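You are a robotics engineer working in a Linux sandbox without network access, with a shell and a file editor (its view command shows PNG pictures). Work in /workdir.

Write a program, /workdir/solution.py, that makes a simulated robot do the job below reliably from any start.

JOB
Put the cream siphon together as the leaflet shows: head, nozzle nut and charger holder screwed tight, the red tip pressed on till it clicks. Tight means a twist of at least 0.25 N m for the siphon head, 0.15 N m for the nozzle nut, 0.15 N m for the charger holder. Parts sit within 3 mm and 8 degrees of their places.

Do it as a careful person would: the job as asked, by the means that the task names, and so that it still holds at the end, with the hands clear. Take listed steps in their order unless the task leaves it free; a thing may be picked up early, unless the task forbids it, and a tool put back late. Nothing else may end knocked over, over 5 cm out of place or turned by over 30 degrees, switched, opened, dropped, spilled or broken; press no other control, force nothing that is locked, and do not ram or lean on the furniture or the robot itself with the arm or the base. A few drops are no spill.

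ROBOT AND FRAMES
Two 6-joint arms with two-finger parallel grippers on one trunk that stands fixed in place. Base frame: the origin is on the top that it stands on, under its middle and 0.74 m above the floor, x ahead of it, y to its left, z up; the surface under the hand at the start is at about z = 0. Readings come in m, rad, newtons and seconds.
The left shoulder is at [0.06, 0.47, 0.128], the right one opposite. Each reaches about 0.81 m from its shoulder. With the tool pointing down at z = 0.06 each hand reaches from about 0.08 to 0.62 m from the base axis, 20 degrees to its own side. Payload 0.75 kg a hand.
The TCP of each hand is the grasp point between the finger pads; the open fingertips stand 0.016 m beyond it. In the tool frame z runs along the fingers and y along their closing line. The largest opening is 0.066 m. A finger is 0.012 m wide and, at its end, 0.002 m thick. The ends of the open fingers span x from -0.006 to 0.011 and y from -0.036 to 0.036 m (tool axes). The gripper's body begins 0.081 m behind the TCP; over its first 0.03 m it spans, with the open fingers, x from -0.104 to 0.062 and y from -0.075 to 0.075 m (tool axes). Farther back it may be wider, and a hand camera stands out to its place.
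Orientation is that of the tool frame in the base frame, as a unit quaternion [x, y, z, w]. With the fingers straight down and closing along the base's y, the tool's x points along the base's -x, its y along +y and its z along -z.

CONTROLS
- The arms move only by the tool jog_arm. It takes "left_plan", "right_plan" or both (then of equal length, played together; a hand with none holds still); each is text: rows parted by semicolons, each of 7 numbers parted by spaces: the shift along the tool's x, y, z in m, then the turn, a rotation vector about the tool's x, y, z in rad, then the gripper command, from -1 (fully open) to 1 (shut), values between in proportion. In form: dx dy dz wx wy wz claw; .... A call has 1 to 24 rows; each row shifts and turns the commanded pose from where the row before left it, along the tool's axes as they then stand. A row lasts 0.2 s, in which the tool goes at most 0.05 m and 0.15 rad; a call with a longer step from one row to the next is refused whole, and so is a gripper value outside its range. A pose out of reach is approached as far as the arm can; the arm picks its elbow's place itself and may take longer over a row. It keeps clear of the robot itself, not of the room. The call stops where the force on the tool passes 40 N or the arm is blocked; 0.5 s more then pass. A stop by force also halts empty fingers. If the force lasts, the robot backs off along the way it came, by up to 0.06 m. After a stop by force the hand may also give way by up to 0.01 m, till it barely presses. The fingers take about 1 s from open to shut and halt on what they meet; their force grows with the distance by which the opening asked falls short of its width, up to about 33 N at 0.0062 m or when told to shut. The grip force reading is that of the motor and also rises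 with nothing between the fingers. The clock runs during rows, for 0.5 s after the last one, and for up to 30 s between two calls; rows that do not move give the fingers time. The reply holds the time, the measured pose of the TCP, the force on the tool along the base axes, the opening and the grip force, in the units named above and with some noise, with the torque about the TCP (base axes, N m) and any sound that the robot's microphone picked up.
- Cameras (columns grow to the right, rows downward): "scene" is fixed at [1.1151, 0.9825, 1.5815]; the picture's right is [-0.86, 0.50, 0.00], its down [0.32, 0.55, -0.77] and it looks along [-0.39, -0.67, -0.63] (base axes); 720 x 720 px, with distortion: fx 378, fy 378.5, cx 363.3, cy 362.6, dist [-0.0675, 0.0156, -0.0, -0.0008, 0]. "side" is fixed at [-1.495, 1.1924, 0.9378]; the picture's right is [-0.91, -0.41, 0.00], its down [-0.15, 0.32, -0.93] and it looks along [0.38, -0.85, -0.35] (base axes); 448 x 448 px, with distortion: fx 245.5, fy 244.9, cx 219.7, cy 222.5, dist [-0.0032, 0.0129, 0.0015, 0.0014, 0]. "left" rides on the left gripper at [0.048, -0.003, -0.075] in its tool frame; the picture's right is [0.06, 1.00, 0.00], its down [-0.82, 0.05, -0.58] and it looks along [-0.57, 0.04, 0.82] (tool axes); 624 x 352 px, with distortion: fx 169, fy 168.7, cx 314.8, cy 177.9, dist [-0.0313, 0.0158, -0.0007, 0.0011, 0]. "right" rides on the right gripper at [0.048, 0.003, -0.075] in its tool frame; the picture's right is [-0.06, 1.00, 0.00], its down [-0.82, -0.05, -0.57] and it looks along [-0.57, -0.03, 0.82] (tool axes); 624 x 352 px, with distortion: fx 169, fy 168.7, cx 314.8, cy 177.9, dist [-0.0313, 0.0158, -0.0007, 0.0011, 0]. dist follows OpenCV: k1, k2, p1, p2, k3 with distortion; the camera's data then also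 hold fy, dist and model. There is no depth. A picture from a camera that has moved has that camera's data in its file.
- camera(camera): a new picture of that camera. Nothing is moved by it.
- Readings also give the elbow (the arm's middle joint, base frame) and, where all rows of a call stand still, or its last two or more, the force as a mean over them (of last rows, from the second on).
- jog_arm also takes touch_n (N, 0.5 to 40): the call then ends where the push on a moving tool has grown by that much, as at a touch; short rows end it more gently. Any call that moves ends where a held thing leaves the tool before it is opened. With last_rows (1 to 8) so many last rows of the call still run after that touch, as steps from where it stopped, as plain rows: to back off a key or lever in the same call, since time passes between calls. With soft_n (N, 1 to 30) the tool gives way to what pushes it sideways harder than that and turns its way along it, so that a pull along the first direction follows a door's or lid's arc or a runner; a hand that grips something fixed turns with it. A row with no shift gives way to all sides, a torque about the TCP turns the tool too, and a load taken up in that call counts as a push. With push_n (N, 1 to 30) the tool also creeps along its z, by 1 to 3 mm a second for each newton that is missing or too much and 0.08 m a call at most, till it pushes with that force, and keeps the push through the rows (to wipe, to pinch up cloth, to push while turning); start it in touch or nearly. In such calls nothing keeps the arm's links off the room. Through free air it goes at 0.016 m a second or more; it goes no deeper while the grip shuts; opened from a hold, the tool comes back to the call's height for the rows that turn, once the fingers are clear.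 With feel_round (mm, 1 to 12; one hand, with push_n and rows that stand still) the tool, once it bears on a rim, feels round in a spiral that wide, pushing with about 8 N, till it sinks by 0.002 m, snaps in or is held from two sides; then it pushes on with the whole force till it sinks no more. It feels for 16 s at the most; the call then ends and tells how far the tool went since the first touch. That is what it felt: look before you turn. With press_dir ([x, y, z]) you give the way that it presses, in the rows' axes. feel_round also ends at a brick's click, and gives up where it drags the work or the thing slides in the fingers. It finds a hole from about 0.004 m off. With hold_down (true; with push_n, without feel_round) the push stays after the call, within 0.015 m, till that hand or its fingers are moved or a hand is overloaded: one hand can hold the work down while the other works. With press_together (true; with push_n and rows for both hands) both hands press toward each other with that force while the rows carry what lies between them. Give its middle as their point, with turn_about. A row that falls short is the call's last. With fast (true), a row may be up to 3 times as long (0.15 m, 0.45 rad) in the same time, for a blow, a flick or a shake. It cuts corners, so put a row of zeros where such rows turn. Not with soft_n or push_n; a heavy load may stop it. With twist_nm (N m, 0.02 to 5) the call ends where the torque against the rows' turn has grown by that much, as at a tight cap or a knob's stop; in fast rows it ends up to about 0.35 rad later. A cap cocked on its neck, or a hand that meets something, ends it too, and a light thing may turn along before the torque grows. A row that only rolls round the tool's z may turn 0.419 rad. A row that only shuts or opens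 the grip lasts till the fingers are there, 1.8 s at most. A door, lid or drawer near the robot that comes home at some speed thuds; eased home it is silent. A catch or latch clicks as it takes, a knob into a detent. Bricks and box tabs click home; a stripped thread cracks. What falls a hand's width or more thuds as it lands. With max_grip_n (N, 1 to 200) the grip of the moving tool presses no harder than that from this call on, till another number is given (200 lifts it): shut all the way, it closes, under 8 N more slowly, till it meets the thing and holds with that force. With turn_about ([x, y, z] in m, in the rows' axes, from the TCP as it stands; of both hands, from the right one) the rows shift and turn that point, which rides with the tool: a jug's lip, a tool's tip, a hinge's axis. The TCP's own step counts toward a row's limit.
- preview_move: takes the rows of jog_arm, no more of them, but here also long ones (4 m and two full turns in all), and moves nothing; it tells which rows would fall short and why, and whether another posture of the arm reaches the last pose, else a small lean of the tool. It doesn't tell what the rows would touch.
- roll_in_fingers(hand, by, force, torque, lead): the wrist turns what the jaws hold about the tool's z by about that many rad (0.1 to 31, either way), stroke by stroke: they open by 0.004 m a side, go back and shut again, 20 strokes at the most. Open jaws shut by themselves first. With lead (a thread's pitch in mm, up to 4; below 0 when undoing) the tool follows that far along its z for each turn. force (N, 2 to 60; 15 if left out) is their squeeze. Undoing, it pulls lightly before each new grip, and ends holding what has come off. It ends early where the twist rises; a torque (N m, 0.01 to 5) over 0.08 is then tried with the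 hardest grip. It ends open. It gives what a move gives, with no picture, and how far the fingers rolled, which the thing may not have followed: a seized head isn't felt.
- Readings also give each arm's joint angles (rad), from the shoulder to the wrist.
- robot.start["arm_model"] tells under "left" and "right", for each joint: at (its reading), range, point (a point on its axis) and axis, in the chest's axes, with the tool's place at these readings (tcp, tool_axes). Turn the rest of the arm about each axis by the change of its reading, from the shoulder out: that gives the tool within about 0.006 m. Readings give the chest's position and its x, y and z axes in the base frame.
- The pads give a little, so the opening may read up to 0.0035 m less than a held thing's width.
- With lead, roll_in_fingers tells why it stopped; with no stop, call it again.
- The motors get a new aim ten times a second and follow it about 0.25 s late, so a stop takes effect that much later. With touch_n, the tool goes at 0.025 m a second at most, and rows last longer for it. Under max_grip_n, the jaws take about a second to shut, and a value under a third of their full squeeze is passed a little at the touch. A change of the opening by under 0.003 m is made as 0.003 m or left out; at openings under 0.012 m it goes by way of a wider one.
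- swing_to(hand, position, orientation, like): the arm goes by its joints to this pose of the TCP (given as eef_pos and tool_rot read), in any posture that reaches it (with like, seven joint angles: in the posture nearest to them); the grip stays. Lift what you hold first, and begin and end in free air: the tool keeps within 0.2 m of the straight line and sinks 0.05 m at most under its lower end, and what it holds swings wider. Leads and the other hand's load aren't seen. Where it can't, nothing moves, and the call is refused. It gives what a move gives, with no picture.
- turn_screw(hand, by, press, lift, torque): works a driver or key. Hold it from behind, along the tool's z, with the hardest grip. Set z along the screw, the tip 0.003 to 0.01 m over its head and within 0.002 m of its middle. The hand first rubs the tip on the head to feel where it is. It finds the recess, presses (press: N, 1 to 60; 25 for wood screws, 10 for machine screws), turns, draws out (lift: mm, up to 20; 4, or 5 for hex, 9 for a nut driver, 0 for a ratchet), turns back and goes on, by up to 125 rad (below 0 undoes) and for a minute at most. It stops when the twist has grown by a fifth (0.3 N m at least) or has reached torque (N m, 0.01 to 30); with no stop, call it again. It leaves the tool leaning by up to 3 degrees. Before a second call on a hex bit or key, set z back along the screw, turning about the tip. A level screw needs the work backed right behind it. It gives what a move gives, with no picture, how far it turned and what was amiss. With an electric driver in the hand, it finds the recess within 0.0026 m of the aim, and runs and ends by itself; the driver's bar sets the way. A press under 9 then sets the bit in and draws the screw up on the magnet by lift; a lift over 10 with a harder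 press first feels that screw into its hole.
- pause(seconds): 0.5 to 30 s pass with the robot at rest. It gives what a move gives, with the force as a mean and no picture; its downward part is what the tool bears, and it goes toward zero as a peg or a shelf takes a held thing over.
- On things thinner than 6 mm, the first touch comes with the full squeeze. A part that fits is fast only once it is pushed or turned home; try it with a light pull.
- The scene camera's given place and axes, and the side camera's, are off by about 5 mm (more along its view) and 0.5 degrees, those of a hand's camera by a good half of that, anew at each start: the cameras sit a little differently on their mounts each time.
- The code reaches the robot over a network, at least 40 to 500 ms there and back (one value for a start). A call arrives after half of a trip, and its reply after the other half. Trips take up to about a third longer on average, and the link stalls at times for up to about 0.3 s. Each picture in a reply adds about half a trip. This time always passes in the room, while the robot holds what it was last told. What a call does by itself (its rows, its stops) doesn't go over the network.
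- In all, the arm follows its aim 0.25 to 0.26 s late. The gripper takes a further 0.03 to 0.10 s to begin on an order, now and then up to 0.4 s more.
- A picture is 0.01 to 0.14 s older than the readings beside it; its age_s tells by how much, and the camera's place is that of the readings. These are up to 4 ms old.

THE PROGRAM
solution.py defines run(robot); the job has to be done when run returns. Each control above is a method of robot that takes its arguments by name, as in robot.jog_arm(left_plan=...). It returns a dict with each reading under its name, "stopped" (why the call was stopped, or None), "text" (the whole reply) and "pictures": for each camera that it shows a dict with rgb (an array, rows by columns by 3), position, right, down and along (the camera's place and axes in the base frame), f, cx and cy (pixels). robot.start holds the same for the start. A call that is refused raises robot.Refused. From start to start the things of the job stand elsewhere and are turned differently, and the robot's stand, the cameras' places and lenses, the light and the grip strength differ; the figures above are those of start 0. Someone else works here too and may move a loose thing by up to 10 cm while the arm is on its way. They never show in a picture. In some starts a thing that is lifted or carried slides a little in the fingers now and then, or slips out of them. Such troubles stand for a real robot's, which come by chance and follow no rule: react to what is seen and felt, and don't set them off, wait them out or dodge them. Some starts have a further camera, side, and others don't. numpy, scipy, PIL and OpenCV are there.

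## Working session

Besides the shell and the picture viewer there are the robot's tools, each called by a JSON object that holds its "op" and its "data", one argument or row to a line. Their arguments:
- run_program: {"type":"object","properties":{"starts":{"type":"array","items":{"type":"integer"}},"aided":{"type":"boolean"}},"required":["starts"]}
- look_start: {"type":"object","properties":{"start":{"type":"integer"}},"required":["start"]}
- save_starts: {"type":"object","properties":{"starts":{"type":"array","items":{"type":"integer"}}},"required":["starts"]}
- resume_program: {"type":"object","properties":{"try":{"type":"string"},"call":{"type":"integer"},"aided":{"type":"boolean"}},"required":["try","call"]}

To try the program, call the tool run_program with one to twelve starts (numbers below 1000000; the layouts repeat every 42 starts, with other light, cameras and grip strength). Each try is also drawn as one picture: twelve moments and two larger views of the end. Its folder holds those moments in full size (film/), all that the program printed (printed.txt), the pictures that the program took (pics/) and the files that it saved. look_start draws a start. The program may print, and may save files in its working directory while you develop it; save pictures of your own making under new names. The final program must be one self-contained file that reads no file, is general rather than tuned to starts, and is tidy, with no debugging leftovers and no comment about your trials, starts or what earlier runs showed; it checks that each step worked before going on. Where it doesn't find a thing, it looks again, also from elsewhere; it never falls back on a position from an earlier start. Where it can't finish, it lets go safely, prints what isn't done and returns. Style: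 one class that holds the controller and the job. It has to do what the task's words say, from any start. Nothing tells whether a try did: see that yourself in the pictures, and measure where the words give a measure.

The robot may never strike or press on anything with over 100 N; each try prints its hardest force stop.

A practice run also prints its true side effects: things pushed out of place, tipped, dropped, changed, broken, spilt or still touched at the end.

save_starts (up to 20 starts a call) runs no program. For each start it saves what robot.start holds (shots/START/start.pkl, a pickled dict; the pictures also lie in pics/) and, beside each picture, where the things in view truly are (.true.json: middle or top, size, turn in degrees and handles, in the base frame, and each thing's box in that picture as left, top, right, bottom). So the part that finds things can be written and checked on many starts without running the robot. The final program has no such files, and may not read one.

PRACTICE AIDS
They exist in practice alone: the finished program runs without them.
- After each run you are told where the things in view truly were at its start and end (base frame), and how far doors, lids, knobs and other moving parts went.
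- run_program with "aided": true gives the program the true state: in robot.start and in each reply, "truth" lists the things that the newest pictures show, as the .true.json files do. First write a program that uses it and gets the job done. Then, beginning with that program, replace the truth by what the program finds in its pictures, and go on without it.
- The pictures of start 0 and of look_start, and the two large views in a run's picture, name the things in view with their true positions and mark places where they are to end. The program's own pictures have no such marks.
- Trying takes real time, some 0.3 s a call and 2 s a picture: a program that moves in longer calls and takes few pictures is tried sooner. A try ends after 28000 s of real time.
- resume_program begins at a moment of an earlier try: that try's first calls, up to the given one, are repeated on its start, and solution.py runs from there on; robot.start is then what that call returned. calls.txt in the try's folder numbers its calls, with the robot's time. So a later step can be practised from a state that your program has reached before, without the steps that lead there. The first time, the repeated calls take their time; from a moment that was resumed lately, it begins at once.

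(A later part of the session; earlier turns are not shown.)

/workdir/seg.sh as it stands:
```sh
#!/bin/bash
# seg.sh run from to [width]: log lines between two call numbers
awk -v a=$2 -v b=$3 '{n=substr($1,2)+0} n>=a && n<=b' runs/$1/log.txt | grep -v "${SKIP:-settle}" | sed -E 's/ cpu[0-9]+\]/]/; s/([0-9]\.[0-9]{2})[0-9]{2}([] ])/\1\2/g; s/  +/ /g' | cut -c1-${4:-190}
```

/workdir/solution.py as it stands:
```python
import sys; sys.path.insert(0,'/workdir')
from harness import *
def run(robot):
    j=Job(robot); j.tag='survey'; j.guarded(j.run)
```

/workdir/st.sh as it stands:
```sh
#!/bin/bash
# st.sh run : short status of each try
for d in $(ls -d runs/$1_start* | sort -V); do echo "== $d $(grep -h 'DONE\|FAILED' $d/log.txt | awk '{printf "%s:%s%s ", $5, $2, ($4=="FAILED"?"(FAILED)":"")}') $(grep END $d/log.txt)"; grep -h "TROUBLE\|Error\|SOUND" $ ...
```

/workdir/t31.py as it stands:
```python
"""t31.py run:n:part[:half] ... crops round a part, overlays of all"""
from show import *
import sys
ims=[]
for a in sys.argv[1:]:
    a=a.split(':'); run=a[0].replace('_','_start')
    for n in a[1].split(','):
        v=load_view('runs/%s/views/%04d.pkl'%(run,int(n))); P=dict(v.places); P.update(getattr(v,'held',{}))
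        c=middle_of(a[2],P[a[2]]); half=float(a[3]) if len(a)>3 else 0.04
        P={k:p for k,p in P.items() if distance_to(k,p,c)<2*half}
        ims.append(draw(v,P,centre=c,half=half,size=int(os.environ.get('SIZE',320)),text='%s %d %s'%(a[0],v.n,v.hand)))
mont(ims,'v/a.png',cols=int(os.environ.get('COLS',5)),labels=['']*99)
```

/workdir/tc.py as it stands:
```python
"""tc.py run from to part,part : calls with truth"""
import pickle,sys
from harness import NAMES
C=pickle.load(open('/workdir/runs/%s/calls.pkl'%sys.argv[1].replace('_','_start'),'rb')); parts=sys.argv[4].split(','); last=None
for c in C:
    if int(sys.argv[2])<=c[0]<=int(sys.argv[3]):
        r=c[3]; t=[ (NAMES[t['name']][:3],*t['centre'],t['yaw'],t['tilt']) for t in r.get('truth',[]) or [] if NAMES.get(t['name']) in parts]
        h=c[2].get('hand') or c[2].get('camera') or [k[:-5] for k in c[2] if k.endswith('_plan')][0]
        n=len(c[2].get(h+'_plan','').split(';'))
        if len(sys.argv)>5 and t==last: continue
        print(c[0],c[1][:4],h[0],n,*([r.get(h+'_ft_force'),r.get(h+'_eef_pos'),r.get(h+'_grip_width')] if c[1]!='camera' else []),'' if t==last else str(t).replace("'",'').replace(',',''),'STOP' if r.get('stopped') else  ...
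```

{"op": "run_program", "data": {
  "starts": [17,20,23,25,26,27,28,29,30,31,32,33],
  "aided": true
}}

```text
start 17: the program ran to its end; ended at 1177 s after 742 calls; force stops 0; side effects: none; picture: runs/030_start17/film.png
truly, at the start (base frame, m): siphon bottle middle [0.384, -0.005, 0.08], turned -46.0 degrees; head gasket middle [0.172, 0.049, 0.012], turned -80.0 degrees; valve piston middle [0.247, -0.156, 0.023], turned 45.0 degrees; gas charger middle [0.416, -0.287, 0.032], turned -87.0 degrees; siphon head middle [0.198, 0.165, 0.033], turned 33.0 degrees; nozzle nut middle [0.161, -0.253, 0.011], turned 23.0 degrees; charger holder middle [0.434, 0.088, 0.024], turned 86.0 degrees; tulip tip middle [0.271, 0.022, 0.019], turned 76.0 degrees; siphon parts board middle [0.333, -0.008, 0.014], turned -80.0 degrees; siphon leaflet middle [0.596, 0.06, 0.133], turned -82.0 degrees; green staff t-shirt middle [0.313, 0.449, 0.04], its own corners (two of the hem, then the upper outer ends) [[0.396, 0.354, 0.002], [0.193, 0.444, 0.002], [0.202, 0.428, 0.019], [0.365, 0.46, 0.001]], the middle of its top edge [0.232, 0.491, 0.011], 14% lying open
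truly, at the end (base frame, m): siphon bottle middle [0.156, -0.089, 0.07], turned -7.0 degrees; head gasket middle [0.155, -0.089, 0.138], turned -35.0 degrees; siphon head middle [0.16, -0.08, 0.151], turned -118.0 degrees; nozzle nut middle [0.163, -0.074, 0.182], turned 145.0 degrees; charger holder middle [0.148, -0.103, 0.197], turned -11.0 degrees; tulip tip middle [0.163, -0.074, 0.206], turned 113.0 degrees; green staff t-shirt middle [0.313, 0.449, 0.04], its own corners (two of the hem, then the upper outer ends) [[0.396, 0.354, 0.002], [0.193, 0.444, 0.002], [0.202, 0.428, 0.019], [0.365, 0.46, 0.001]], the middle of its top edge [0.232, 0.491, 0.011], 14% lying open
truly, parts that move: label printer cover turns from 0 (shut) to 100 (open) degrees: -0 at the start, -0 to -0 on the way, -0 at the end
The siphon is put together.

start 20: the program ran to its end; ended at 1136 s after 749 calls; force stops 0; side effects: none; picture: runs/030_start20/film.png
truly, at the start (base frame, m): siphon bottle middle [0.215, -0.413, 0.07], turned -121.0 degrees; head gasket middle [0.138, -0.218, 0.016], turned -34.0 degrees; valve piston middle [0.077, -0.199, 0.023], turned 0.0 degrees; gas charger middle [0.221, -0.183, 0.042], turned 55.0 degrees; siphon head middle [0.321, 0.032, 0.033], turned 94.0 degrees; nozzle nut middle [0.157, -0.124, 0.022], turned -83.0 degrees; charger holder middle [0.309, -0.193, 0.024], turned -106.0 degrees; tulip tip middle [0.146, -0.028, 0.019], turned -166.0 degrees; green staff t-shirt middle [0.332, 0.343, 0.04], its own corners (two of the hem, then the upper outer ends) [[0.381, 0.227, 0.002], [0.216, 0.375, 0.002], [0.219, 0.357, 0.019], [0.384, 0.338, 0.001]], the middle of its top edge [0.267, 0.408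, 0.011], 14% lying open; siphon parts board middle [0.202, -0.12, 0.014], turned -96.0 degrees; siphon leaflet middle [0.468, -0.118, 0.133], turned -99.0 degrees
truly, at the end (base frame, m): siphon bottle middle [0.187, 0.078, 0.08], turned 91.0 degrees; gas charger middle [0.191, 0.093, 0.202], turned -101.0 degrees; siphon head middle [0.184, 0.068, 0.161], turned 75.0 degrees; nozzle nut middle [0.182, 0.062, 0.192], turned -177.0 degrees; charger holder middle [0.191, 0.093, 0.207], turned -77.0 degrees; tulip tip middle [0.182, 0.063, 0.216], turned -123.0 degrees; green staff t-shirt middle [0.332, 0.343, 0.04], its own corners (two of the hem, then the upper outer ends) [[0.381, 0.227, 0.002], [0.216, 0.375, 0.002], [0.219, 0.357, 0.019], [0.384, 0.338, 0.001]], the middle of its top edge [0.267, 0.408, 0.011], 14% lying open; siphon parts board middle [0.202, -0.12, 0.014], turned -96.0 degrees; siphon leaflet middle [0.468, -0.118, 0.133], turned -99.0 degrees
truly, parts that move: label printer cover turns from 0 (shut) to 100 (open) degrees: -0 at the start, -0 to -0 on the way, -0 at the end; grounds drawer slides from 0 (shut) to 75 (open) mm: 0 at the start, 0 to 0 on the way, 0 at the end; print key of the label printer slides from 0 (shut) to 3 (open) mm: -0 at the start, -0 to -0 on the way, -0 at the end; date label printer power switch turns from 0 (shut) to 60 (open) degrees: 60 at the start, 60 to 60 on the way, 60 at the end; vanilla syrup pump slides from 0 (shut) to 13 (open) mm: -0 at the start, -0 to -0 on the way, -0 at the end
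The siphon is put together.

start 23: the program ran to its end; ended at 1526 s after 980 calls; force stops 0; side effects: none; picture: runs/030_start23/film.png
truly, at the start (base frame, m): siphon bottle middle [0.343, -0.136, 0.08], turned 160.0 degrees; head gasket middle [0.233, 0.141, 0.016], turned -164.0 degrees; valve piston middle [0.322, 0.141, 0.005], turned 144.0 degrees; gas charger middle [0.22, -0.016, 0.042], turned -48.0 degrees; siphon head middle [0.317, -0.012, 0.033], turned 154.0 degrees; nozzle nut middle [0.15, 0.04, 0.021], turned 70.0 degrees; charger holder middle [0.291, -0.349, 0.023], turned 50.0 degrees; tulip tip middle [0.176, -0.18, 0.019], turned 162.0 degrees; siphon parts board middle [0.236, -0.111, 0.014], turned -101.0 degrees; siphon leaflet middle [0.499, -0.148, 0.133], turned -101.0 degrees; green staff t-shirt middle [0.379, 0.324, 0.04], its own corners (two of the hem, then the upper outer ends) [[0.422, 0.206, 0.002], [0.264, 0.361, 0.002], [0.267, 0.343, 0.019], [0.431, 0.316, 0.001]], the middle of its top edge [0.317, 0.392, 0.011], 14% lying open
truly, at the end (base frame, m): siphon bottle middle [0.21, -0.085, 0.08], turned 166.0 degrees; head gasket middle [0.21, -0.085, 0.147], turned 102.0 degrees; siphon head middle [0.219, -0.089, 0.161], turned 156.0 degrees; nozzle nut middle [0.225, -0.092, 0.192], turned 10.0 degrees; charger holder middle [0.196, -0.079, 0.207], turned -130.0 degrees; tulip tip middle [0.224, -0.092, 0.216], turned -4.0 degrees; green staff t-shirt middle [0.379, 0.324, 0.04], its own corners (two of the hem, then the upper outer ends) [[0.422, 0.206, 0.002], [0.264, 0.361, 0.002], [0.267, 0.343, 0.019], [0.431, 0.316, 0.001]], the middle of its top edge [0.317, 0.392, 0.011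], 14% lying open; siphon leaflet middle [0.499, -0.148, 0.133], turned -101.0 degrees; siphon parts board middle [0.236, -0.111, 0.014], turned -101.0 degrees
truly, parts that move: label printer cover turns from 0 (shut) to 100 (open) degrees: -0 at the start, -0 to -0 on the way, -0 at the end
gasket: the gasket does not go onto its seat
gasket: the gasket does not sit right
The siphon is put together.

start 25: the program ran to its end; ended at 1185 s after 763 calls; force stops 0; side effects: cream tip is still touched; picture: runs/030_start25/film.png
truly, at the start (base frame, m): siphon bottle middle [0.335, -0.022, 0.08], turned -164.0 degrees; head gasket middle [0.313, 0.159, 0.016], turned -45.0 degrees; valve piston middle [0.214, 0.196, 0.013], turned 50.0 degrees; gas charger middle [0.419, -0.049, 0.042], turned 151.0 degrees; siphon head middle [0.21, -0.133, 0.033], turned 75.0 degrees; nozzle nut middle [0.176, -0.251, 0.022], turned 137.0 degrees; charger holder middle [0.289, -0.251, 0.024], turned -97.0 degrees; tulip tip middle [0.216, 0.001, 0.019], turned -96.0 degrees; siphon parts board middle [0.326, -0.059, 0.014], turned -98.0 degrees; siphon leaflet middle [0.584, -0.143, 0.133], turned -101.0 degrees; green staff t-shirt middle [0.455, 0.344, 0.04], its own corners (two of the hem, then the upper outer ends) [[0.499, 0.226, 0.002], [0.34, 0.381, 0.002], [0.343, 0.363, 0.019], [0.507, 0.336, 0.001]], the middle of its top edge [0.393, 0.411, 0.011], 14% lying open
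truly, at the end (base frame, m): siphon bottle middle [0.15, 0.105, 0.07], turned -100.0 degrees; head gasket middle [0.15, 0.105, 0.138], turned -77.0 degrees; siphon head middle [0.145, 0.114, 0.151], turned -61.0 degrees; nozzle nut middle [0.142, 0.119, 0.182], turned -143.0 degrees; charger holder middle [0.157, 0.091, 0.197], turned -85.0 degrees; tulip tip middle [0.262, 0.418, 0.269], turned -106.0 degrees; green staff t-shirt middle [0.455, 0.344, 0.04], its own corners (two of the hem, then the upper outer ends) [[0.499, 0.226, 0.002], [0.34, 0.381, 0.002], [0.343, 0.363, 0.019], [0.507, 0.336, 0.001]], the middle of its top edge [0.393, 0.411, 0.011], 14% lying open
gasket: the gasket does not go onto its seat
tip: the tip does not come in line with its seat
tip: what a hand holds could not be put down
tip: what a hand holds could not be put down
tip: what a hand holds could not be put down
tip: what a hand holds could not be put down
tip: what a hand holds could not be put down
tip: what a hand holds could not be put down
Not done: tip

start 26: the program ran to its end; ended at 1089 s after 740 calls; force stops 0; side effects: none; picture: runs/030_start26/film.png
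truly, at the start (base frame, m): siphon bottle middle [0.296, -0.208, 0.08], turned -86.0 degrees; head gasket middle [0.126, 0.07, 0.016], turned -120.0 degrees; valve piston middle [0.165, -0.201, 0.023], turned 140.0 degrees; gas charger middle [0.267, -0.06, 0.042], turned -20.0 degrees; siphon head middle [0.34, 0.216, 0.033], turned 156.0 degrees; charger holder middle [0.382, 0.054, 0.023], turned -125.0 degrees; tulip tip middle [0.248, 0.096, 0.019], turned 80.0 degrees; siphon parts board middle [0.262, -0.005, 0.014], turned -93.0 degrees; siphon leaflet middle [0.535, -0.033, 0.133], turned -93.0 degrees
truly, at the end (base frame, m): siphon bottle middle [0.176, -0.093, 0.08], turned -25.0 degrees; siphon head middle [0.169, -0.085, 0.161], turned -48.0 degrees; nozzle nut middle [0.165, -0.081, 0.192], turned -133.0 degrees; charger holder middle [0.186, -0.105, 0.207], turned 138.0 degrees; tulip tip middle [0.164, -0.081, 0.216], turned 107.0 degrees; green staff t-shirt middle [0.349, 0.432, 0.04], its own corners (two of the hem, then the upper outer ends) [[0.408, 0.32, 0.002], [0.23, 0.453, 0.002], [0.235, 0.436, 0.019], [0.402, 0.431, 0.001]], the middle of its top edge [0.279, 0.491, 0.011], 14% lying open
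truly, parts that move: grounds drawer slides from 0 (shut) to 75 (open) mm: 0 at the start, 0 to 0 on the way, 0 at the end
The siphon is put together.

start 27: the program ran to its end; ended at 1457 s after 745 calls; force stops 0; side effects: none; picture: runs/030_start27/film.png
truly, at the start (base frame, m): siphon bottle middle [0.325, -0.108, 0.08], turned 26.0 degrees; head gasket middle [0.299, -0.016, 0.016], turned 23.0 degrees; valve piston middle [0.236, 0.237, 0.023], turned 106.0 degrees; gas charger middle [0.448, -0.154, 0.042], turned -49.0 degrees; siphon head middle [0.384, 0.22, 0.033], turned -173.0 degrees; nozzle nut middle [0.229, 0.01, 0.021], turned -25.0 degrees; charger holder middle [0.407, -0.203, 0.023], turned -147.0 degrees; tulip tip middle [0.418, 0.138, 0.019], turned -1.0 degrees; siphon parts board middle [0.337, 0.017, 0.014], turned -95.0 degrees; siphon leaflet middle [0.62, -0.048, 0.133], turned -94.0 degrees; green staff t-shirt middle [0.459, 0.433, 0.04], its own corners (two of the hem, then the upper outer ends) [[0.513, 0.319, 0.002], [0.342, 0.461, 0.002], [0.346, 0.443, 0.019], [0.512, 0.43, 0.001]], the middle of its top edge [0.392, 0.496, 0.011], 14% lying open
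truly, at the end (base frame, m): siphon bottle middle [0.236, -0.09, 0.08], turned 35.0 degrees; head gasket middle [0.236, -0.09, 0.147], turned 44.0 degrees; siphon head middle [0.232, -0.099, 0.161], turned 65.0 degrees; nozzle nut middle [0.229, -0.104, 0.192], turned 167.0 degrees; charger holder middle [0.243, -0.075, 0.207], turned -57.0 degrees; tulip tip middle [0.229, -0.104, 0.216], turned 138.0 degrees; green staff t-shirt middle [0.459, 0.433, 0.04], its own corners (two of the hem, then the upper outer ends) [[0.513, 0.319, 0.002], [0.342, 0.461, 0.002], [0.346, 0.443, 0.019], [0.512, 0.43, 0.001]], the middle of its top edge [0.392, 0.496, 0.011], 14% lying open
The siphon is put together.

start 28: the program ran to its end; ended at 1159 s after 725 calls; force stops 0; side effects: none; picture: runs/030_start28/film.png
truly, at the start (base frame, m): siphon bottle middle [0.274, -0.043, 0.08], turned -122.0 degrees; head gasket middle [0.246, 0.129, 0.016], turned -46.0 degrees; valve piston middle [0.25, 0.293, 0.013], turned -103.0 degrees; gas charger middle [0.232, -0.237, 0.032], turned -173.0 degrees; siphon head middle [0.397, 0.204, 0.033], turned -64.0 degrees; nozzle nut middle [0.182, 0.007, 0.021], turned 13.0 degrees; charger holder middle [0.376, -0.15, 0.023], turned -13.0 degrees; tulip tip middle [0.121, 0.082, 0.014], turned 141.0 degrees; siphon parts board middle [0.266, 0.026, 0.014], turned -96.0 degrees; siphon leaflet middle [0.534, 0.0, 0.133], turned -96.0 degrees; green staff t-shirt middle [0.368, 0.472, 0.04], its own corners (two of the hem, then the upper outer ends) [[0.423, 0.358, 0.002], [0.251, 0.499, 0.002], [0.255, 0.481, 0.019], [0.421, 0.469, 0.001]], the middle of its top edge [0.301, 0.534, 0.011],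 14% lying open; label roll middle [0.774, 0.292, 0.189], turned 84.0 degrees
truly, at the end (base frame, m): siphon bottle middle [0.237, -0.088, 0.08], turned -121.0 degrees; head gasket middle [0.238, -0.089, 0.148], turned -172.0 degrees; siphon head middle [0.245, -0.095, 0.161], turned 138.0 degrees; nozzle nut middle [0.249, -0.099, 0.192], turned 165.0 degrees; charger holder middle [0.226, -0.077, 0.207], turned -62.0 degrees; tulip tip middle [0.249, -0.099, 0.216], turned -13.0 degrees; green staff t-shirt middle [0.368, 0.472, 0.04], its own corners (two of the hem, then the upper outer ends) [[0.423, 0.358, 0.002], [0.251, 0.499, 0.002], [0.255, 0.481, 0.019], [0.421, 0.469, 0.001]], the middle of its top edge [0.301, 0.534, 0.011], 14% lying open
truly, parts that move: label printer cover turns from 0 (shut) to 100 (open) degrees: -0 at the start, -0 to -0 on the way, -0 at the end
The siphon is put together.

start 29: the program ran to its end; ended at 1099 s after 725 calls; force stops 0; side effects: none; picture: runs/030_start29/film.png
truly, at the start (base frame, m): siphon bottle middle [0.259, -0.097, 0.08], turned -9.0 degrees; head gasket middle [0.316, 0.169, 0.016], turned 22.0 degrees; valve piston middle [0.219, 0.009, 0.023], turned 98.0 degrees; gas charger middle [0.308, -0.02, 0.042], turned 111.0 degrees; siphon head middle [0.397, 0.107, 0.033], turned 167.0 degrees; nozzle nut middle [0.132, -0.193, 0.021], turned -44.0 degrees; charger holder middle [0.222, -0.339, 0.013], turned -129.0 degrees; tulip tip middle [0.16, 0.171, 0.019], turned -166.0 degrees; siphon parts board middle [0.257, -0.043, 0.014], turned -99.0 degrees; siphon leaflet middle [0.521, -0.096, 0.133], turned -99.0 degrees; green staff t-shirt middle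 [0.387, 0.386, 0.04], its own corners (two of the hem, then the upper outer ends) [[0.433, 0.269, 0.002], [0.271, 0.421, 0.002], [0.274, 0.403, 0.019], [0.439, 0.38, 0.001]], the middle of its top edge [0.324, 0.453, 0.011], 14% lying open
truly, at the end (base frame, m): siphon bottle middle [0.254, -0.094, 0.08], turned -26.0 degrees; head gasket middle [0.254, -0.094, 0.148], turned -116.0 degrees; gas charger middle [0.243, -0.106, 0.202], turned 4.0 degrees; siphon head middle [0.261, -0.087, 0.161], turned -134.0 degrees; nozzle nut middle [0.265, -0.083, 0.192], turned -144.0 degrees; charger holder middle [0.243, -0.106, 0.207], turned -140.0 degrees; tulip tip middle [0.265, -0.083, 0.216], turned 27.0 degrees; green staff t-shirt middle [0.387, 0.386, 0.04], its own corners (two of the hem, then the upper outer ends) [[0.433, 0.269, 0.002], [0.271, 0.421, 0.002], [0.274, 0.403, 0.019], [0.439, 0.38, 0.001]], the middle of its top edge [0.324, 0.453, 0.011], 14% lying open
truly, parts that move: grounds drawer slides from 0 (shut) to 75 (open) mm: 0 at the start, 0 to 0 on the way, 0 at the end; dripper valve turns from 0 (shut) to 90 (open) degrees: 0 at the start, 0 to 0 on the way, 0 at the end; mill crank turns from 0 (shut) to 360 (open) degrees: 0 at the start, 0 to 0 on the way, 0 at the end; label printer cover turns from 0 (shut) to 100 (open) degrees: -0 at the start, -0 to -0 on the way, -0 at the end
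The siphon is put together.

start 30: the program ran to its end; ended at 1496 s after 954 calls; force stops 0; side effects: none; picture: runs/030_start30/film.png
truly, at the start (base frame, m): siphon bottle middle [0.392, 0.065, 0.08], turned -95.0 degrees; head gasket middle [0.246, 0.143, 0.016], turned 16.0 degrees; valve piston middle [0.17, 0.311, 0.023], turned -54.0 degrees; gas charger middle [0.454, 0.093, 0.042], turned 153.0 degrees; siphon head middle [0.386, 0.252, 0.033], turned 67.0 degrees; nozzle nut middle [0.27, -0.025, 0.022], turned 2.0 degrees; charger holder middle [0.361, -0.063, 0.024], turned 38.0 degrees; tulip tip middle [0.11, 0.132, 0.009], turned -6.0 degrees; siphon parts board middle [0.317, 0.113, 0.014], turned -83.0 degrees; green staff t-shirt middle [0.305, 0.581, 0.04], its own corners (two of the hem, then the upper outer ends) [[0.387, 0.486, 0.002], [0.184, 0.576, 0.002], [0.193, 0.56, 0.019], [0.356, 0.592, 0.001]], the middle of its top edge [0.224, 0.623, 0.011], 14% lying open; siphon leaflet middle [0.576, 0.164, 0.133], turned -80.0 degrees
truly, at the end (base frame, m): siphon bottle middle [0.162, -0.103, 0.07], turned -113.0 degrees; head gasket middle [0.163, -0.104, 0.138], turned -176.0 degrees; siphon head middle [0.158, -0.113, 0.151], turned 67.0 degrees; nozzle nut middle [0.156, -0.118, 0.182], turned 157.0 degrees; charger holder middle [0.169, -0.088, 0.197], turned -23.0 degrees; tulip tip middle [0.156, -0.118, 0.206], turned -109.0 degrees; green staff t-shirt middle [0.305, 0.581, 0.04], its own corners (two of the hem, then the upper outer ends) [[0.387, 0.486, 0.002], [0.184, 0.576, 0.002], [0.193, 0.56, 0.019], [0.356, 0.592, 0.001]], the middle of its top edge [0.224, 0.623, 0.011], 14%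 lying open; siphon parts board middle [0.317, 0.112, 0.014], turned -83.0 degrees
gasket: the left hand missed the gasket
gasket: the left hand missed the gasket
gasket: the gasket does not go onto its seat
The siphon is put together.

start 31: the program ran to its end; ended at 1261 s after 867 calls; force stops 0; side effects: none; picture: runs/030_start31/film.png
truly, at the start (base frame, m): siphon bottle middle [0.407, -0.098, 0.08], turned -169.0 degrees; head gasket middle [0.216, 0.023, 0.016], turned 107.0 degrees; valve piston middle [0.213, 0.207, 0.013], turned 142.0 degrees; gas charger middle [0.346, -0.332, 0.032], turned -23.0 degrees; siphon head middle [0.213, -0.162, 0.033], turned 172.0 degrees; nozzle nut middle [0.156, -0.225, 0.011], turned 161.0 degrees; charger holder middle [0.3, -0.084, 0.024], turned -93.0 degrees; tulip tip middle [0.17, -0.277, 0.009], turned -173.0 degrees; siphon parts board middle [0.315, -0.043, 0.014], turned -87.0 degrees; siphon leaflet middle [0.579, -0.007, 0.133], turned -83.0 degrees; green staff t-shirt middle [0.316, 0.419, 0.04], its own corners (two of the hem, then the upper outer ends) [[0.393, 0.319, 0.002], [0.195, 0.42, 0.002], [0.203, 0.404, 0.019], [0.368, 0.427, 0.001]], the middle of its top edge [0.237, 0.465, 0.011], 14% lying open
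truly, at the end (base frame, m): siphon bottle middle [0.299, 0.12, 0.08], turned -136.0 degrees; siphon head middle [0.3, 0.131, 0.161], turned -90.0 degrees; nozzle nut middle [0.3, 0.136, 0.192], turned 57.0 degrees; charger holder middle [0.299, 0.104, 0.207], turned -97.0 degrees; tulip tip middle [0.299, 0.137, 0.216], turned -128.0 degrees; green staff t-shirt middle [0.316, 0.419, 0.04], its own corners (two of the hem, then the upper outer ends) [[0.393, 0.319, 0.002], [0.195, 0.42, 0.002], [0.203, 0.404, 0.019], [0.368, 0.427, 0.001]], the middle of its top edge [0.237, 0.465, 0.011], 14% lying open
truly, parts that move: label printer cover turns from 0 (shut) to 100 (open) degrees: -0 at the start, -0 to -0 on the way, -0 at the end; grounds drawer slides from 0 (shut) to 75 (open) mm: 0 at the start, 0 to 0 on the way, 0 at the end
gasket: the gasket does not sit right
tip: no hand can take the tip as it lies and bring it to its place
The siphon is put together.

start 32: the program ran to its end; ended at 1193 s after 739 calls; force stops 0; side effects: none; picture: runs/030_start32/film.png
truly, at the start (base frame, m): siphon bottle middle [0.315, 0.042, 0.08], turned 163.0 degrees; head gasket middle [0.175, 0.123, 0.016], turned 105.0 degrees; valve piston middle [0.216, 0.214, 0.023], turned -98.0 degrees; gas charger middle [0.405, -0.196, 0.042], turned -92.0 degrees; siphon head middle [0.296, 0.207, 0.033], turned -40.0 degrees; nozzle nut middle [0.232, -0.054, 0.021], turned 164.0 degrees; charger holder middle [0.458, -0.11, 0.023], turned 103.0 degrees; tulip tip middle [0.129, 0.084, 0.009], turned 146.0 degrees; siphon parts board middle [0.316, 0.03, 0.014], turned -85.0 degrees; siphon leaflet middle [0.613, -0.056, 0.133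], turned -84.0 degrees; green staff t-shirt middle [0.343, 0.454, 0.04], its own corners (two of the hem, then the upper outer ends) [[0.42, 0.354, 0.002], [0.223, 0.456, 0.002], [0.231, 0.44, 0.019], [0.396, 0.462, 0.001]], the middle of its top edge [0.265, 0.501, 0.011], 14% lying open
truly, at the end (base frame, m): siphon bottle middle [0.26, 0.092, 0.08], turned 161.0 degrees; head gasket middle [0.26, 0.093, 0.148], turned 105.0 degrees; siphon head middle [0.254, 0.1, 0.161], turned -52.0 degrees; nozzle nut middle [0.25, 0.105, 0.192], turned 74.0 degrees; charger holder middle [0.27, 0.079, 0.207], turned -125.0 degrees; tulip tip middle [0.25, 0.105, 0.216], turned 101.0 degrees; green staff t-shirt middle [0.343, 0.454, 0.04], its own corners (two of the hem, then the upper outer ends) [[0.42, 0.354, 0.002], [0.223, 0.456, 0.002], [0.231, 0.44, 0.019], [0.396, 0.462, 0.001]], the middle of its top edge [0.265, 0.501, 0.011], 14% lying open
The siphon is put together.

start 33: the program ran to its end; ended at 1457 s after 951 calls; force stops 0; side effects: none; picture: runs/030_start33/film.png
truly, at the start (base frame, m): siphon bottle middle [0.323, 0.029, 0.08], turned 102.0 degrees; head gasket middle [0.187, 0.026, 0.016], turned -115.0 degrees; valve piston middle [0.173, 0.269, 0.013], turned -148.0 degrees; gas charger middle [0.238, 0.104, 0.042], turned 172.0 degrees; siphon head middle [0.338, 0.172, 0.033], turned 67.0 degrees; nozzle nut middle [0.183, -0.234, 0.022], turned -122.0 degrees; charger holder middle [0.342, -0.15, 0.024], turned 75.0 degrees; tulip tip middle [0.112, -0.005, 0.019], turned -18.0 degrees; siphon parts board middle [0.229, 0.012, 0.014], turned -93.0 degrees; siphon leaflet middle [0.498, -0.002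, 0.133], turned -93.0 degrees; green staff t-shirt middle [0.311, 0.462, 0.04], its own corners (two of the hem, then the upper outer ends) [[0.37, 0.351, 0.002], [0.192, 0.483, 0.002], [0.197, 0.466, 0.019], [0.363, 0.461, 0.001]], the middle of its top edge [0.241, 0.52, 0.011], 14% lying open; label roll middle [0.724, 0.302, 0.189], turned 87.0 degrees; label printer cover middle [0.741, 0.406, 0.246], turned to -0.0 degrees (shut 0.0, open 100.0); coffee filter bag middle [0.713, 0.069, 0.168], turned 99.0 degrees
truly, at the end (base frame, m): siphon bottle middle [0.217, -0.09, 0.08], turned 92.0 degrees; siphon head middle [0.219, -0.08, 0.161], turned -98.0 degrees; nozzle nut middle [0.22, -0.075, 0.192], turned -90.0 degrees; charger holder middle [0.215, -0.106, 0.207], turned -12.0 degrees; tulip tip middle [0.219, -0.075, 0.216], turned 58.0 degrees; green staff t-shirt middle [0.311, 0.462, 0.04], its own corners (two of the hem, then the upper outer ends) [[0.37, 0.351, 0.002], [0.192, 0.483, 0.002], [0.197, 0.466, 0.019], [0.363, 0.461, 0.001]], the middle of its top edge [0.241, 0.52, 0.011], 14% lying open
truly, parts that move: label printer cover turns from 0 (shut) to 100 (open) degrees: -0 at the start, -0 to -0 on the way, -0 at the end; grounds drawer slides from 0 (shut) to 75 (open) mm: 0 at the start, 0 to 0 on the way, 0 at the end
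piston: the piston does not come in line with its seat
nut: no free way for the left arm
tip: the seat of the tip cannot be watched
The siphon is put together.
```

```bash
cd /workdir && python strip.py /workdir/solution.py && ./st.sh 030 6 | grep -v snap; grep -h glance runs/030_start*/log.txt | cut -c1-120 | head -30
```

```text
unused in best_views {'self'}
unused in grasps {'self'}
never read: set()
2030 lines, longest 156
== runs/030_start17 bottle:148s gasket:224s head:446s piston:508s nut:735s charger:814s holder:1048s tip:1177s  [742 1177s cpu79] END wall 3363
== runs/030_start20 bottle:166s gasket:233s head:434s piston:505s nut:729s charger:808s holder:997s tip:1136s  [749 1136s cpu83] END wall 3442
== runs/030_start23 bottle:154s gasket:572s head:774s piston:852s nut:1090s charger:1160s holder:1377s tip:1526s  [980 1526s cpu104] END wall 3907
[177 251s cpu26] TROUBLE the gasket does not go onto its seat
[235 350s cpu31] TROUBLE the gasket does not sit right
== runs/030_start25 bottle:161s gasket:325s head:539s piston:626s nut:824s charger:885s holder:1088s tip:1185s(FAILED)  [763 1185s cpu97] END wall 3296
[148 229s cpu26] TROUBLE the gasket does not go onto its seat
[757 1169s cpu92] TROUBLE the tip does not come in line with its seat
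[763 1185s cpu93] TROUBLE what a hand holds could not be put down
[763 1185s cpu94] TROUBLE what a hand holds could not be put down
[763 1185s cpu95] TROUBLE what a hand holds could not be put down
[763 1185s cpu95] TROUBLE what a hand holds could not be put down
== runs/030_start26 bottle:144s gasket:214s head:414s piston:493s nut:689s charger:747s holder:948s tip:1089s  [740 1089s cpu87] END wall 3104
== runs/030_start27 bottle:190s gasket:265s head:531s piston:616s nut:898s charger:998s holder:1288s tip:1457s  [745 1457s cpu85] END wall 3906
== runs/030_start28 bottle:145s gasket:212s head:424s piston:498s nut:723s charger:794s holder:1019s tip:1158s  [725 1158s cpu81] END wall 3480
== runs/030_start29 bottle:107s gasket:177s head:395s piston:471s nut:696s charger:763s holder:957s tip:1099s  [725 1099s cpu83] END wall 3243
== runs/030_start30 bottle:151s gasket:551s head:746s piston:834s nut:1048s charger:1118s holder:1338s tip:1496s  [954 1496s cpu106] END wall 3786
[100 176s cpu22] TROUBLE the left hand missed the gasket
[126 231s cpu23] TROUBLE the left hand missed the gasket
[275 432s cpu39] TROUBLE the gasket does not go onto its seat
== runs/030_start31 bottle:155s gasket:330s head:525s piston:587s nut:791s charger:861s holder:1060s tip:1262s  [867 1262s cpu92] END wall 3492
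[142 212s cpu24] TROUBLE the gasket does not sit right
[759 1095s cpu78] TROUBLE no hand can take the tip as it lies and bring it to its place
== runs/030_start32 bottle:159s gasket:227s head:481s piston:551s nut:771s charger:840s holder:1051s tip:1192s  [739 1192s cpu81] END wall 3348
== runs/030_start33 bottle:149s gasket:220s head:449s piston:635s nut:955s charger:1023s holder:1233s tip:1457s  [951 1457s cpu112] END wall 3860
[352 518s cpu49] TROUBLE the piston does not come in line with its seat
[561 830s cpu67] TROUBLE no free way for the left arm
[844 1284s cpu98] TROUBLE the seat of the tip cannot be watched
[65 121s cpu17] glance 0.7966 [-0.0014 -0.0066  0.0008] [[-0.0108 -0.0112  0.9999]
[68 123s cpu17] glance 0.7884 [ 0.001   0.0004 -0.0005] [[-0.001  -0.0021  1.    ]
[64 132s cpu22] glance 0.804 [ 0.0137 -0.0623 -0.0023] [[-0.0364 -0.0251  0.999 ]
[67 135s cpu22] glance 0.8108 [ 0.012  -0.0009 -0.0025] [[-0.0145 -0.0183  0.9997]
[65 122s cpu18] glance 0.6768 [ 0.0067  0.0126 -0.0002] [[ 0.0045 -0.0019  1.    ]
[68 124s cpu18] glance 0.6629 [ 0.0009 -0.0165 -0.0001] [[-0.011   0.0055  0.9999]
[62 121s cpu19] glance 0.6607 [ 0.0092  0.0033 -0.0045] [[-0.0121  0.0179  0.9998]
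[64 122s cpu19] glance 0.6586 [ 0.0094  0.0002 -0.0047] [[-0.0075  0.0079  0.9999]
[65 119s cpu19] glance 0.7491 [ 0.0047  0.0179 -0.0002] [[ 0.0105  0.0052  0.9999]
[68 121s cpu19] glance 0.7192 [ 0.0143 -0.0129 -0.0004] [[-0.0076  0.0166  0.9998]
[64 148s cpu20] glance 0.7988 [ 0.0147  0.0203 -0.0003] [[ 0.0199 -0.0087  0.9998]
[68 153s cpu20] glance 0.7613 [ 0.0199 -0.0069 -0.0009] [[ 0.0089  0.0153  0.9998]
[62 118s cpu16] glance 0.7669 [ 0.0147  0.0128 -0.0004] [[ 0.0214  0.0172  0.9996]
[65 121s cpu17] glance 0.7637 [ 0.0093 -0.0124 -0.0004] [[-0.0113  0.0083  0.9999]
[65 121s cpu21] glance 0.6301 [-0.0016  0.0032  0.0008] [[-0.0102  0.0036  0.9999]
[68 124s cpu21] glance 0.6233 [-0.0011  0.0013  0.0005] [[ 0.0018  0.0001  1.    ]
[64 117s cpu18] glance 0.6447 [-0.0009  0.0036  0.0007] [[-0.0032  0.0044  1.    ]
[70 122s cpu18] glance 0.6424 [-0.0024 -0.004   0.0019] [[0.0046 0.0038 1.    ]
[62 124s cpu19] glance 0.7362 [-0.0055  0.0134 -0.0001] [[ 0.0043 -0.0231  0.9997]
[65 127s cpu19] glance 0.7064 [-0.0057  0.0003  0.0002] [[-0.0083 -0.0002  1.    ]
[64 116s cpu19] glance 0.735 [ 0.0031  0.0007 -0.0015] [[ 0.0002  0.0018  1.    ]
[67 119s cpu19] glance 0.732 [ 0.0024  0.0007 -0.0011] [[ 0.0012 -0.0048  1.    ]
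```

```bash
cd /workdir && SKIP=XXX ./seg.sh 030_start25 690 763 150 | head -90
```

```text
[691 1061s] settle [ 0.2 -0. 1.9] [-4. 0. 3.]
[693 1064s] settle [ 1.3 0.3 -3.6] [-1. -3. -0.]
[696 1069s] crossed True 0.01714
[702 1080s] fit holder 0.56 [ 0.83 -0.968 -0.85] top 0.637 [ 0.83 -0.59 -1.02] eye [-0.34 -2.713 -0.23] tint 0.909 
[702 1080s] inspect holder 0.56 [-0.32 0.18 0.17] 0.0161
[702 1080s] truth ('holder', [0.158, 0.091, 0.197], -85.0, 0, [0.161, 0.234]) ('bottle', [0.15, 0.105, 0.07], -100.0, 0, [0.0, 0.14])
[704 1088s] DONE holder ('holder', [0.158, 0.091, 0.197], -85.0, 0, [0.161, 0.234]) ('bottle', [0.15, 0.105, 0.07], -100.0, 0, [0.0, 0.14])
[704 1088s] CHECKPOINT before_tip 704
[709 1101s] match tip [0.21 0.00 0. ] 0.68 0.68 [0.06 0.995 0.07]
[709 1101s] match tip [0.21 0.00 0. ] 0.50 0.50 [-0.01 -0.98 -0.15]
[709 1101s] match tip [0.21 0.00 0. ] 0.42 0.42 [-0.29 -0.95 0.01]
[709 1101s] match tip [0.21 0.00 0. ] 0.68 0.68 [0.06 0.995 0.07]
[709 1101s] match tip [0.21 0.00 0. ] 0.50 0.50 [-0.04 -0.98 -0.17]
[709 1101s] grasp tip left cost 3.456 tilt 1.55 [1.24 0.66 1.13 0.06 1.41 2.76] 0.0314
[714 1114s] refit tip 0.74 [-1.44 -0.29 0.45]
[715 1115s] settle [-1.3 0.7 -1. ] [ 4. 2. -6.]
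[716 1116s] settle [ 1.1 -0.2 -0.2] [-5. -2. 1.]
[717 1116s] refit tip 0.72 [-0.00 -0.008 0.17]
[718 1118s] settle [-0.2 0.3 -3.1] [ 2. 1. -3.]
[719 1119s] settle [-0.3 0.3 -3.1] [ 2. 1. -3.]
[720 1120s] settle [-0.4 0.2 -3. ] [3. 0. 3.]
[722 1123s] width tip 0.0154
[723 1125s] bring 1.639 [ 1.47 -0.52 2.7 0.17 -0.64 -0.13]
[726 1134s] crossed True 0.02339
[731 1141s] fit tip 0.59 [-0.09 1.60 0.58] top 0.46 [ 1.80 -1.51 0.03] eye [-1.29 -2.49 -2.13] tint 0.75 
[731 1141s] offset [ 5.24 0.51 29.749 ] [0.00 0.00]
[732 1145s] settle [0.7 0.6 1.2] [-11. 5. 0.]
[732 1145s] lowered 10 [-0.07 0.92 8.82]
[734 1145s] fit tip 0.52 [-0.27 1.368 -0.42] top 0.39 [ 0.18 0.255 -0.36] eye [-1.88 -1.99 -1.47] tint 0.56 
[734 1145s] offset [1.19 0.51 8.54] [-0.00 -0.02]
[735 1148s] settle [ 1.2 0.1 -5.6] [12. 2. -0.]
[736 1149s] settle [-1.3 -0.3 -0.8] [-6. -5. -3.]
[737 1150s] settle [ 0.1 -0.1 -0.4] [-8. -1. 0.]
[737 1150s] lowered 3.5 [0.16 0.04 3.89]
[739 1150s] fit tip 0.457 [-1.80 5.19 -0.58] top 0.39 [-2.01 1.80 0.51] eye [-3.17 -0.60 -0.63] tint 0.63 
[739 1150s] offset [ 2.94 -0.47 2.58] [ 0.014 -0.01]
[739 1150s] settle [ 1. -2.8 0.9] [-13. -14. -0.]
[740 1153s] settle [-0.2 -1.5 1.1] [-21. -11. 0.]
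[741 1154s] settle [-0.1 -0.3 0.8] [-22. -8. -1.]
[741 1154s] lowered 3.5 [ 0.264 -0.22 2.70]
[743 1154s] fit tip 0.45 [-1.924 1.91 -5.46] top 0.41 [-0.89 1.57 -0.282 ] eye [-3.83 3.63 -2.32] tint 0.66 
[743 1154s] offset [ 0.98 0.53 -2.64] [ 0.01 -0.02]
[743 1154s] settle [ 0.9 -0.6 6.1] [-23. -11. -0.]
[744 1157s] settle [ 0.9 -0.5 5.4] [-17. -11. 0.]
[745 1158s] settle [0.8 0. 1.2] [1. 1. 1.]
[745 1158s] lowered 3.5 [0.34 0.67 2.26]
[747 1158s] fit tip 0.45 [1.09 0.183 3.26] top 0.41 [0.54 1.985 0.97] eye [-4.16 3.21 0.31] tint 0.64 
[747 1158s] offset [-1.52 0.94 4.43] [-0.00 0.00]
[747 1158s] settle [ 0.1 1.8 -0.9] [ 1. 3. -0.]
[748 1161s] settle [-1.2 -0. -6.5] [22. 5. -6.]
[749 1162s] settle [-0.6 -0.5 -3.3] [ 9. 2. -2.]
[750 1163s] settle [1.2 0.6 1.3] [-8. 2. 9.]
[751 1164s] settle [-0.6 0. 1.3] [-6. -2. -0.]
[751 1164s] lowered 3.5 [-0.30 -0.47 2.21]
[753 1164s] fit tip 0.47 [ 0.04 -0.33 -1.02] top 0.41 [-0.68 0.87 1.04] eye [-3.51 4.41 -0.32] tint 0.62 
[753 1164s] offset [-1.80 -0.14 -0.48] [ 0.008 -0.00]
[753 1164s] settle [-1. 1.5 4. ] [-3. -8. -0.]
[754 1166s] settle [0.2 0.5 0.4] [14. -3. -1.]
[754 1166s] lowered 3.5 [-0.34 0.391 3.06]
[756 1166s] fit tip 0.51 [-0.31 0.31 -0.06] top 0.43 [-3.33 -1.31 1.32] eye [-7.14 3.02 1.35] tint 0.64 
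[756 1166s] offset [-0.09 -2.90 1.18] [0.01 0.01]
[756 1166s] settle [-2.6 -1.3 2.3] [ 14. -12. 0.]
[757 1169s] settle [-0.4 -1. 1.4] [13. -0. 8.]
[757 1169s] lowered 3.5 [ 0.75 -0.802 2.11]
[757 1169s] TROUBLE the tip does not come in line with its seat
[762 1181s] crossed True 0.01252
[763 1185s] TROUBLE what a hand holds could not be put down
[763 1185s] TROUBLE what a hand holds could not be put down
[763 1185s] TROUBLE what a hand holds could not be put down
[763 1185s] TROUBLE what a hand holds could not be put down
[763 1185s] TROUBLE what a hand holds could not be put down
[763 1185s] TROUBLE what a hand holds could not be put down
[763 1185s] FAILED tip ('tip', [0.263, 0.418, 0.269], -106.0, 90, [0.257, 0.281]) ('bottle', [0.15, 0.105, 0.07], -100.0, 0, [0.0, 0.14])
[763 1185s] END wall 3296
```

```bash
cd /workdir && python tc.py 030_25 722 763 tip,nut 1 | cut -c1-200; SIZE=330 COLS=4 python t31.py 030_25:730,731,733,734,738,739,755,756:nut:0.07
```

```text
722 jog_ l 1 [4.8, -2.4, 9.9] [0.2139, -0.017, 0.026] 0.0154 [(nut 0.143 0.119 0.182 -143.0 0) (tip 0.219 0.001 0.019 -15.0 86)] 
723 jog_ l 7 [0.5, 0.7, -4.7] [0.2001, -0.015, 0.0479] 0.0152 [(nut 0.143 0.119 0.182 -143.0 0) (tip 0.205 0.003 0.042 -19.0 85)] 
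724 jog_ l 16 [2.0, -8.4, 5.4] [0.1165, -0.0544, 0.3682] 0.0151 [(nut 0.143 0.119 0.182 -143.0 0) (tip 0.132 -0.052 0.352 84.0 109)] 
725 jog_ l 15 [-0.5, -5.3, 5.2] [0.0544, 0.0838, 0.5897] 0.0151 [(nut 0.143 0.119 0.182 -143.0 0) (tip 0.065 0.074 0.582 92.0 70)] 
726 swin l 1 [-0.2, -5.4, 1.7] [0.0859, 0.0599, 0.3834] 0.0151 [(nut 0.143 0.119 0.182 -143.0 0) (tip 0.114 0.054 0.373 109.0 32)] 
727 jog_ l 8 [-0.1, -6.3, -1.5] [0.1128, 0.1267, 0.249] 0.0151 [(nut 0.143 0.119 0.182 -143.0 0) (tip 0.138 0.123 0.241 117.0 3)] 
732 jog_ l 5 [-0.8, -0.3, 4.9] [0.1136, 0.1219, 0.2263] 0.0151 [(nut 0.143 0.119 0.182 -143.0 0) (tip 0.14 0.119 0.218 116.0 4)] 
735 jog_ l 1 [-0.8, -0.1, 7.4] [0.113, 0.1218, 0.2256] 0.0151 [(nut 0.143 0.119 0.182 -143.0 0) (tip 0.14 0.119 0.218 116.0 2)] 
736 jog_ l 2 [-0.9, -0.2, 4.3] [0.1156, 0.1218, 0.2209] 0.0145 [(nut 0.142 0.119 0.182 -143.0 0) (tip 0.142 0.12 0.215 123.0 2)] 
737 jog_ l 2 [-0.9, -1.9, 5.3] [0.1142, 0.1217, 0.2205] 0.0145 [(nut 0.141 0.119 0.182 -143.0 0) (tip 0.141 0.12 0.215 123.0 2)] 
740 jog_ l 2 [-1.2, 7.0, 4.9] [0.1153, 0.1199, 0.2202] 0.0145 [(nut 0.142 0.118 0.182 -143.0 0) (tip 0.142 0.118 0.215 123.0 2)] 
741 jog_ l 2 [0.3, 6.5, 4.1] [0.1152, 0.1187, 0.2206] 0.0145 [(nut 0.142 0.117 0.182 -143.0 1) (tip 0.142 0.117 0.215 123.0 2)] 
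745 jog_ l 2 [0.0, 0.6, -2.2] [0.1149, 0.1185, 0.2252] 0.0145 [(nut 0.142 0.119 0.182 -143.0 0) (tip 0.142 0.117 0.22 123.0 3)] 
748 jog_ l 2 [-0.5, -5.4, 0.2] [0.116, 0.1206, 0.2307] 0.0145 [(nut 0.142 0.119 0.182 -143.0 0) (tip 0.143 0.119 0.226 124.0 4)] 
749 jog_ l 2 [0.3, 0.5, 1.8] [0.1156, 0.1209, 0.2275] 0.0144 [(nut 0.142 0.119 0.182 -143.0 0) (tip 0.142 0.118 0.222 125.0 1)] 
750 jog_ l 2 [-1.3, 4.0, 2.3] [0.1136, 0.1196, 0.2228] 0.0144 [(nut 0.142 0.119 0.182 -143.0 0) (tip 0.141 0.117 0.217 125.0 2)] 
751 jog_ l 2 [0.3, 0.0, 1.0] [0.1156, 0.12, 0.2229] 0.0144 [(nut 0.142 0.119 0.182 -143.0 0) (tip 0.143 0.118 0.217 125.0 2)] 
754 jog_ l 2 [1.3, -5.5, -0.8] [0.1144, 0.1214, 0.2258] 0.0144 [(nut 0.142 0.119 0.182 -143.0 0) (tip 0.142 0.119 0.22 125.0 1)] 
757 jog_ l 2 [1.8, -0.1, -5.5] [0.112, 0.1216, 0.2264] 0.0143 [(nut 0.142 0.119 0.182 -143.0 0) (tip 0.139 0.119 0.221 125.0 2)] 
759 jog_ l 5 [1.1, -1.1, -6.4] [0.1141, 0.1217, 0.2486] 0.0143 [(nut 0.142 0.119 0.182 -143.0 0) (tip 0.14 0.119 0.243 125.0 2)] 
760 jog_ l 5 [0.0, -0.8, -5.2] [0.1161, 0.1216, 0.272] 0.0143 [(nut 0.142 0.119 0.182 -143.0 0) (tip 0.141 0.118 0.266 125.0 2)] 
761 jog_ l 7 [-0.5, 4.8, -3.8] [0.1369, 0.1188, 0.3015] 0.0143 [(nut 0.142 0.119 0.182 -143.0 0) (tip 0.151 0.114 0.294 127.0 6)] 
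762 swin l 1 [-3.0, 3.4, -3.5] [0.214, 0.1476, 0.2666] 0.0143 [(nut 0.142 0.119 0.182 -143.0 0) (tip 0.234 0.15 0.256 142.0 28)] 
763 jog_ l 17 [-2.7, 0.4, -4.4] [0.2575, 0.4212, 0.2792] 0.0143 [(nut 0.142 0.119 0.182 -143.0 0) (tip 0.263 0.418 0.269 -106.0 90)] 
```

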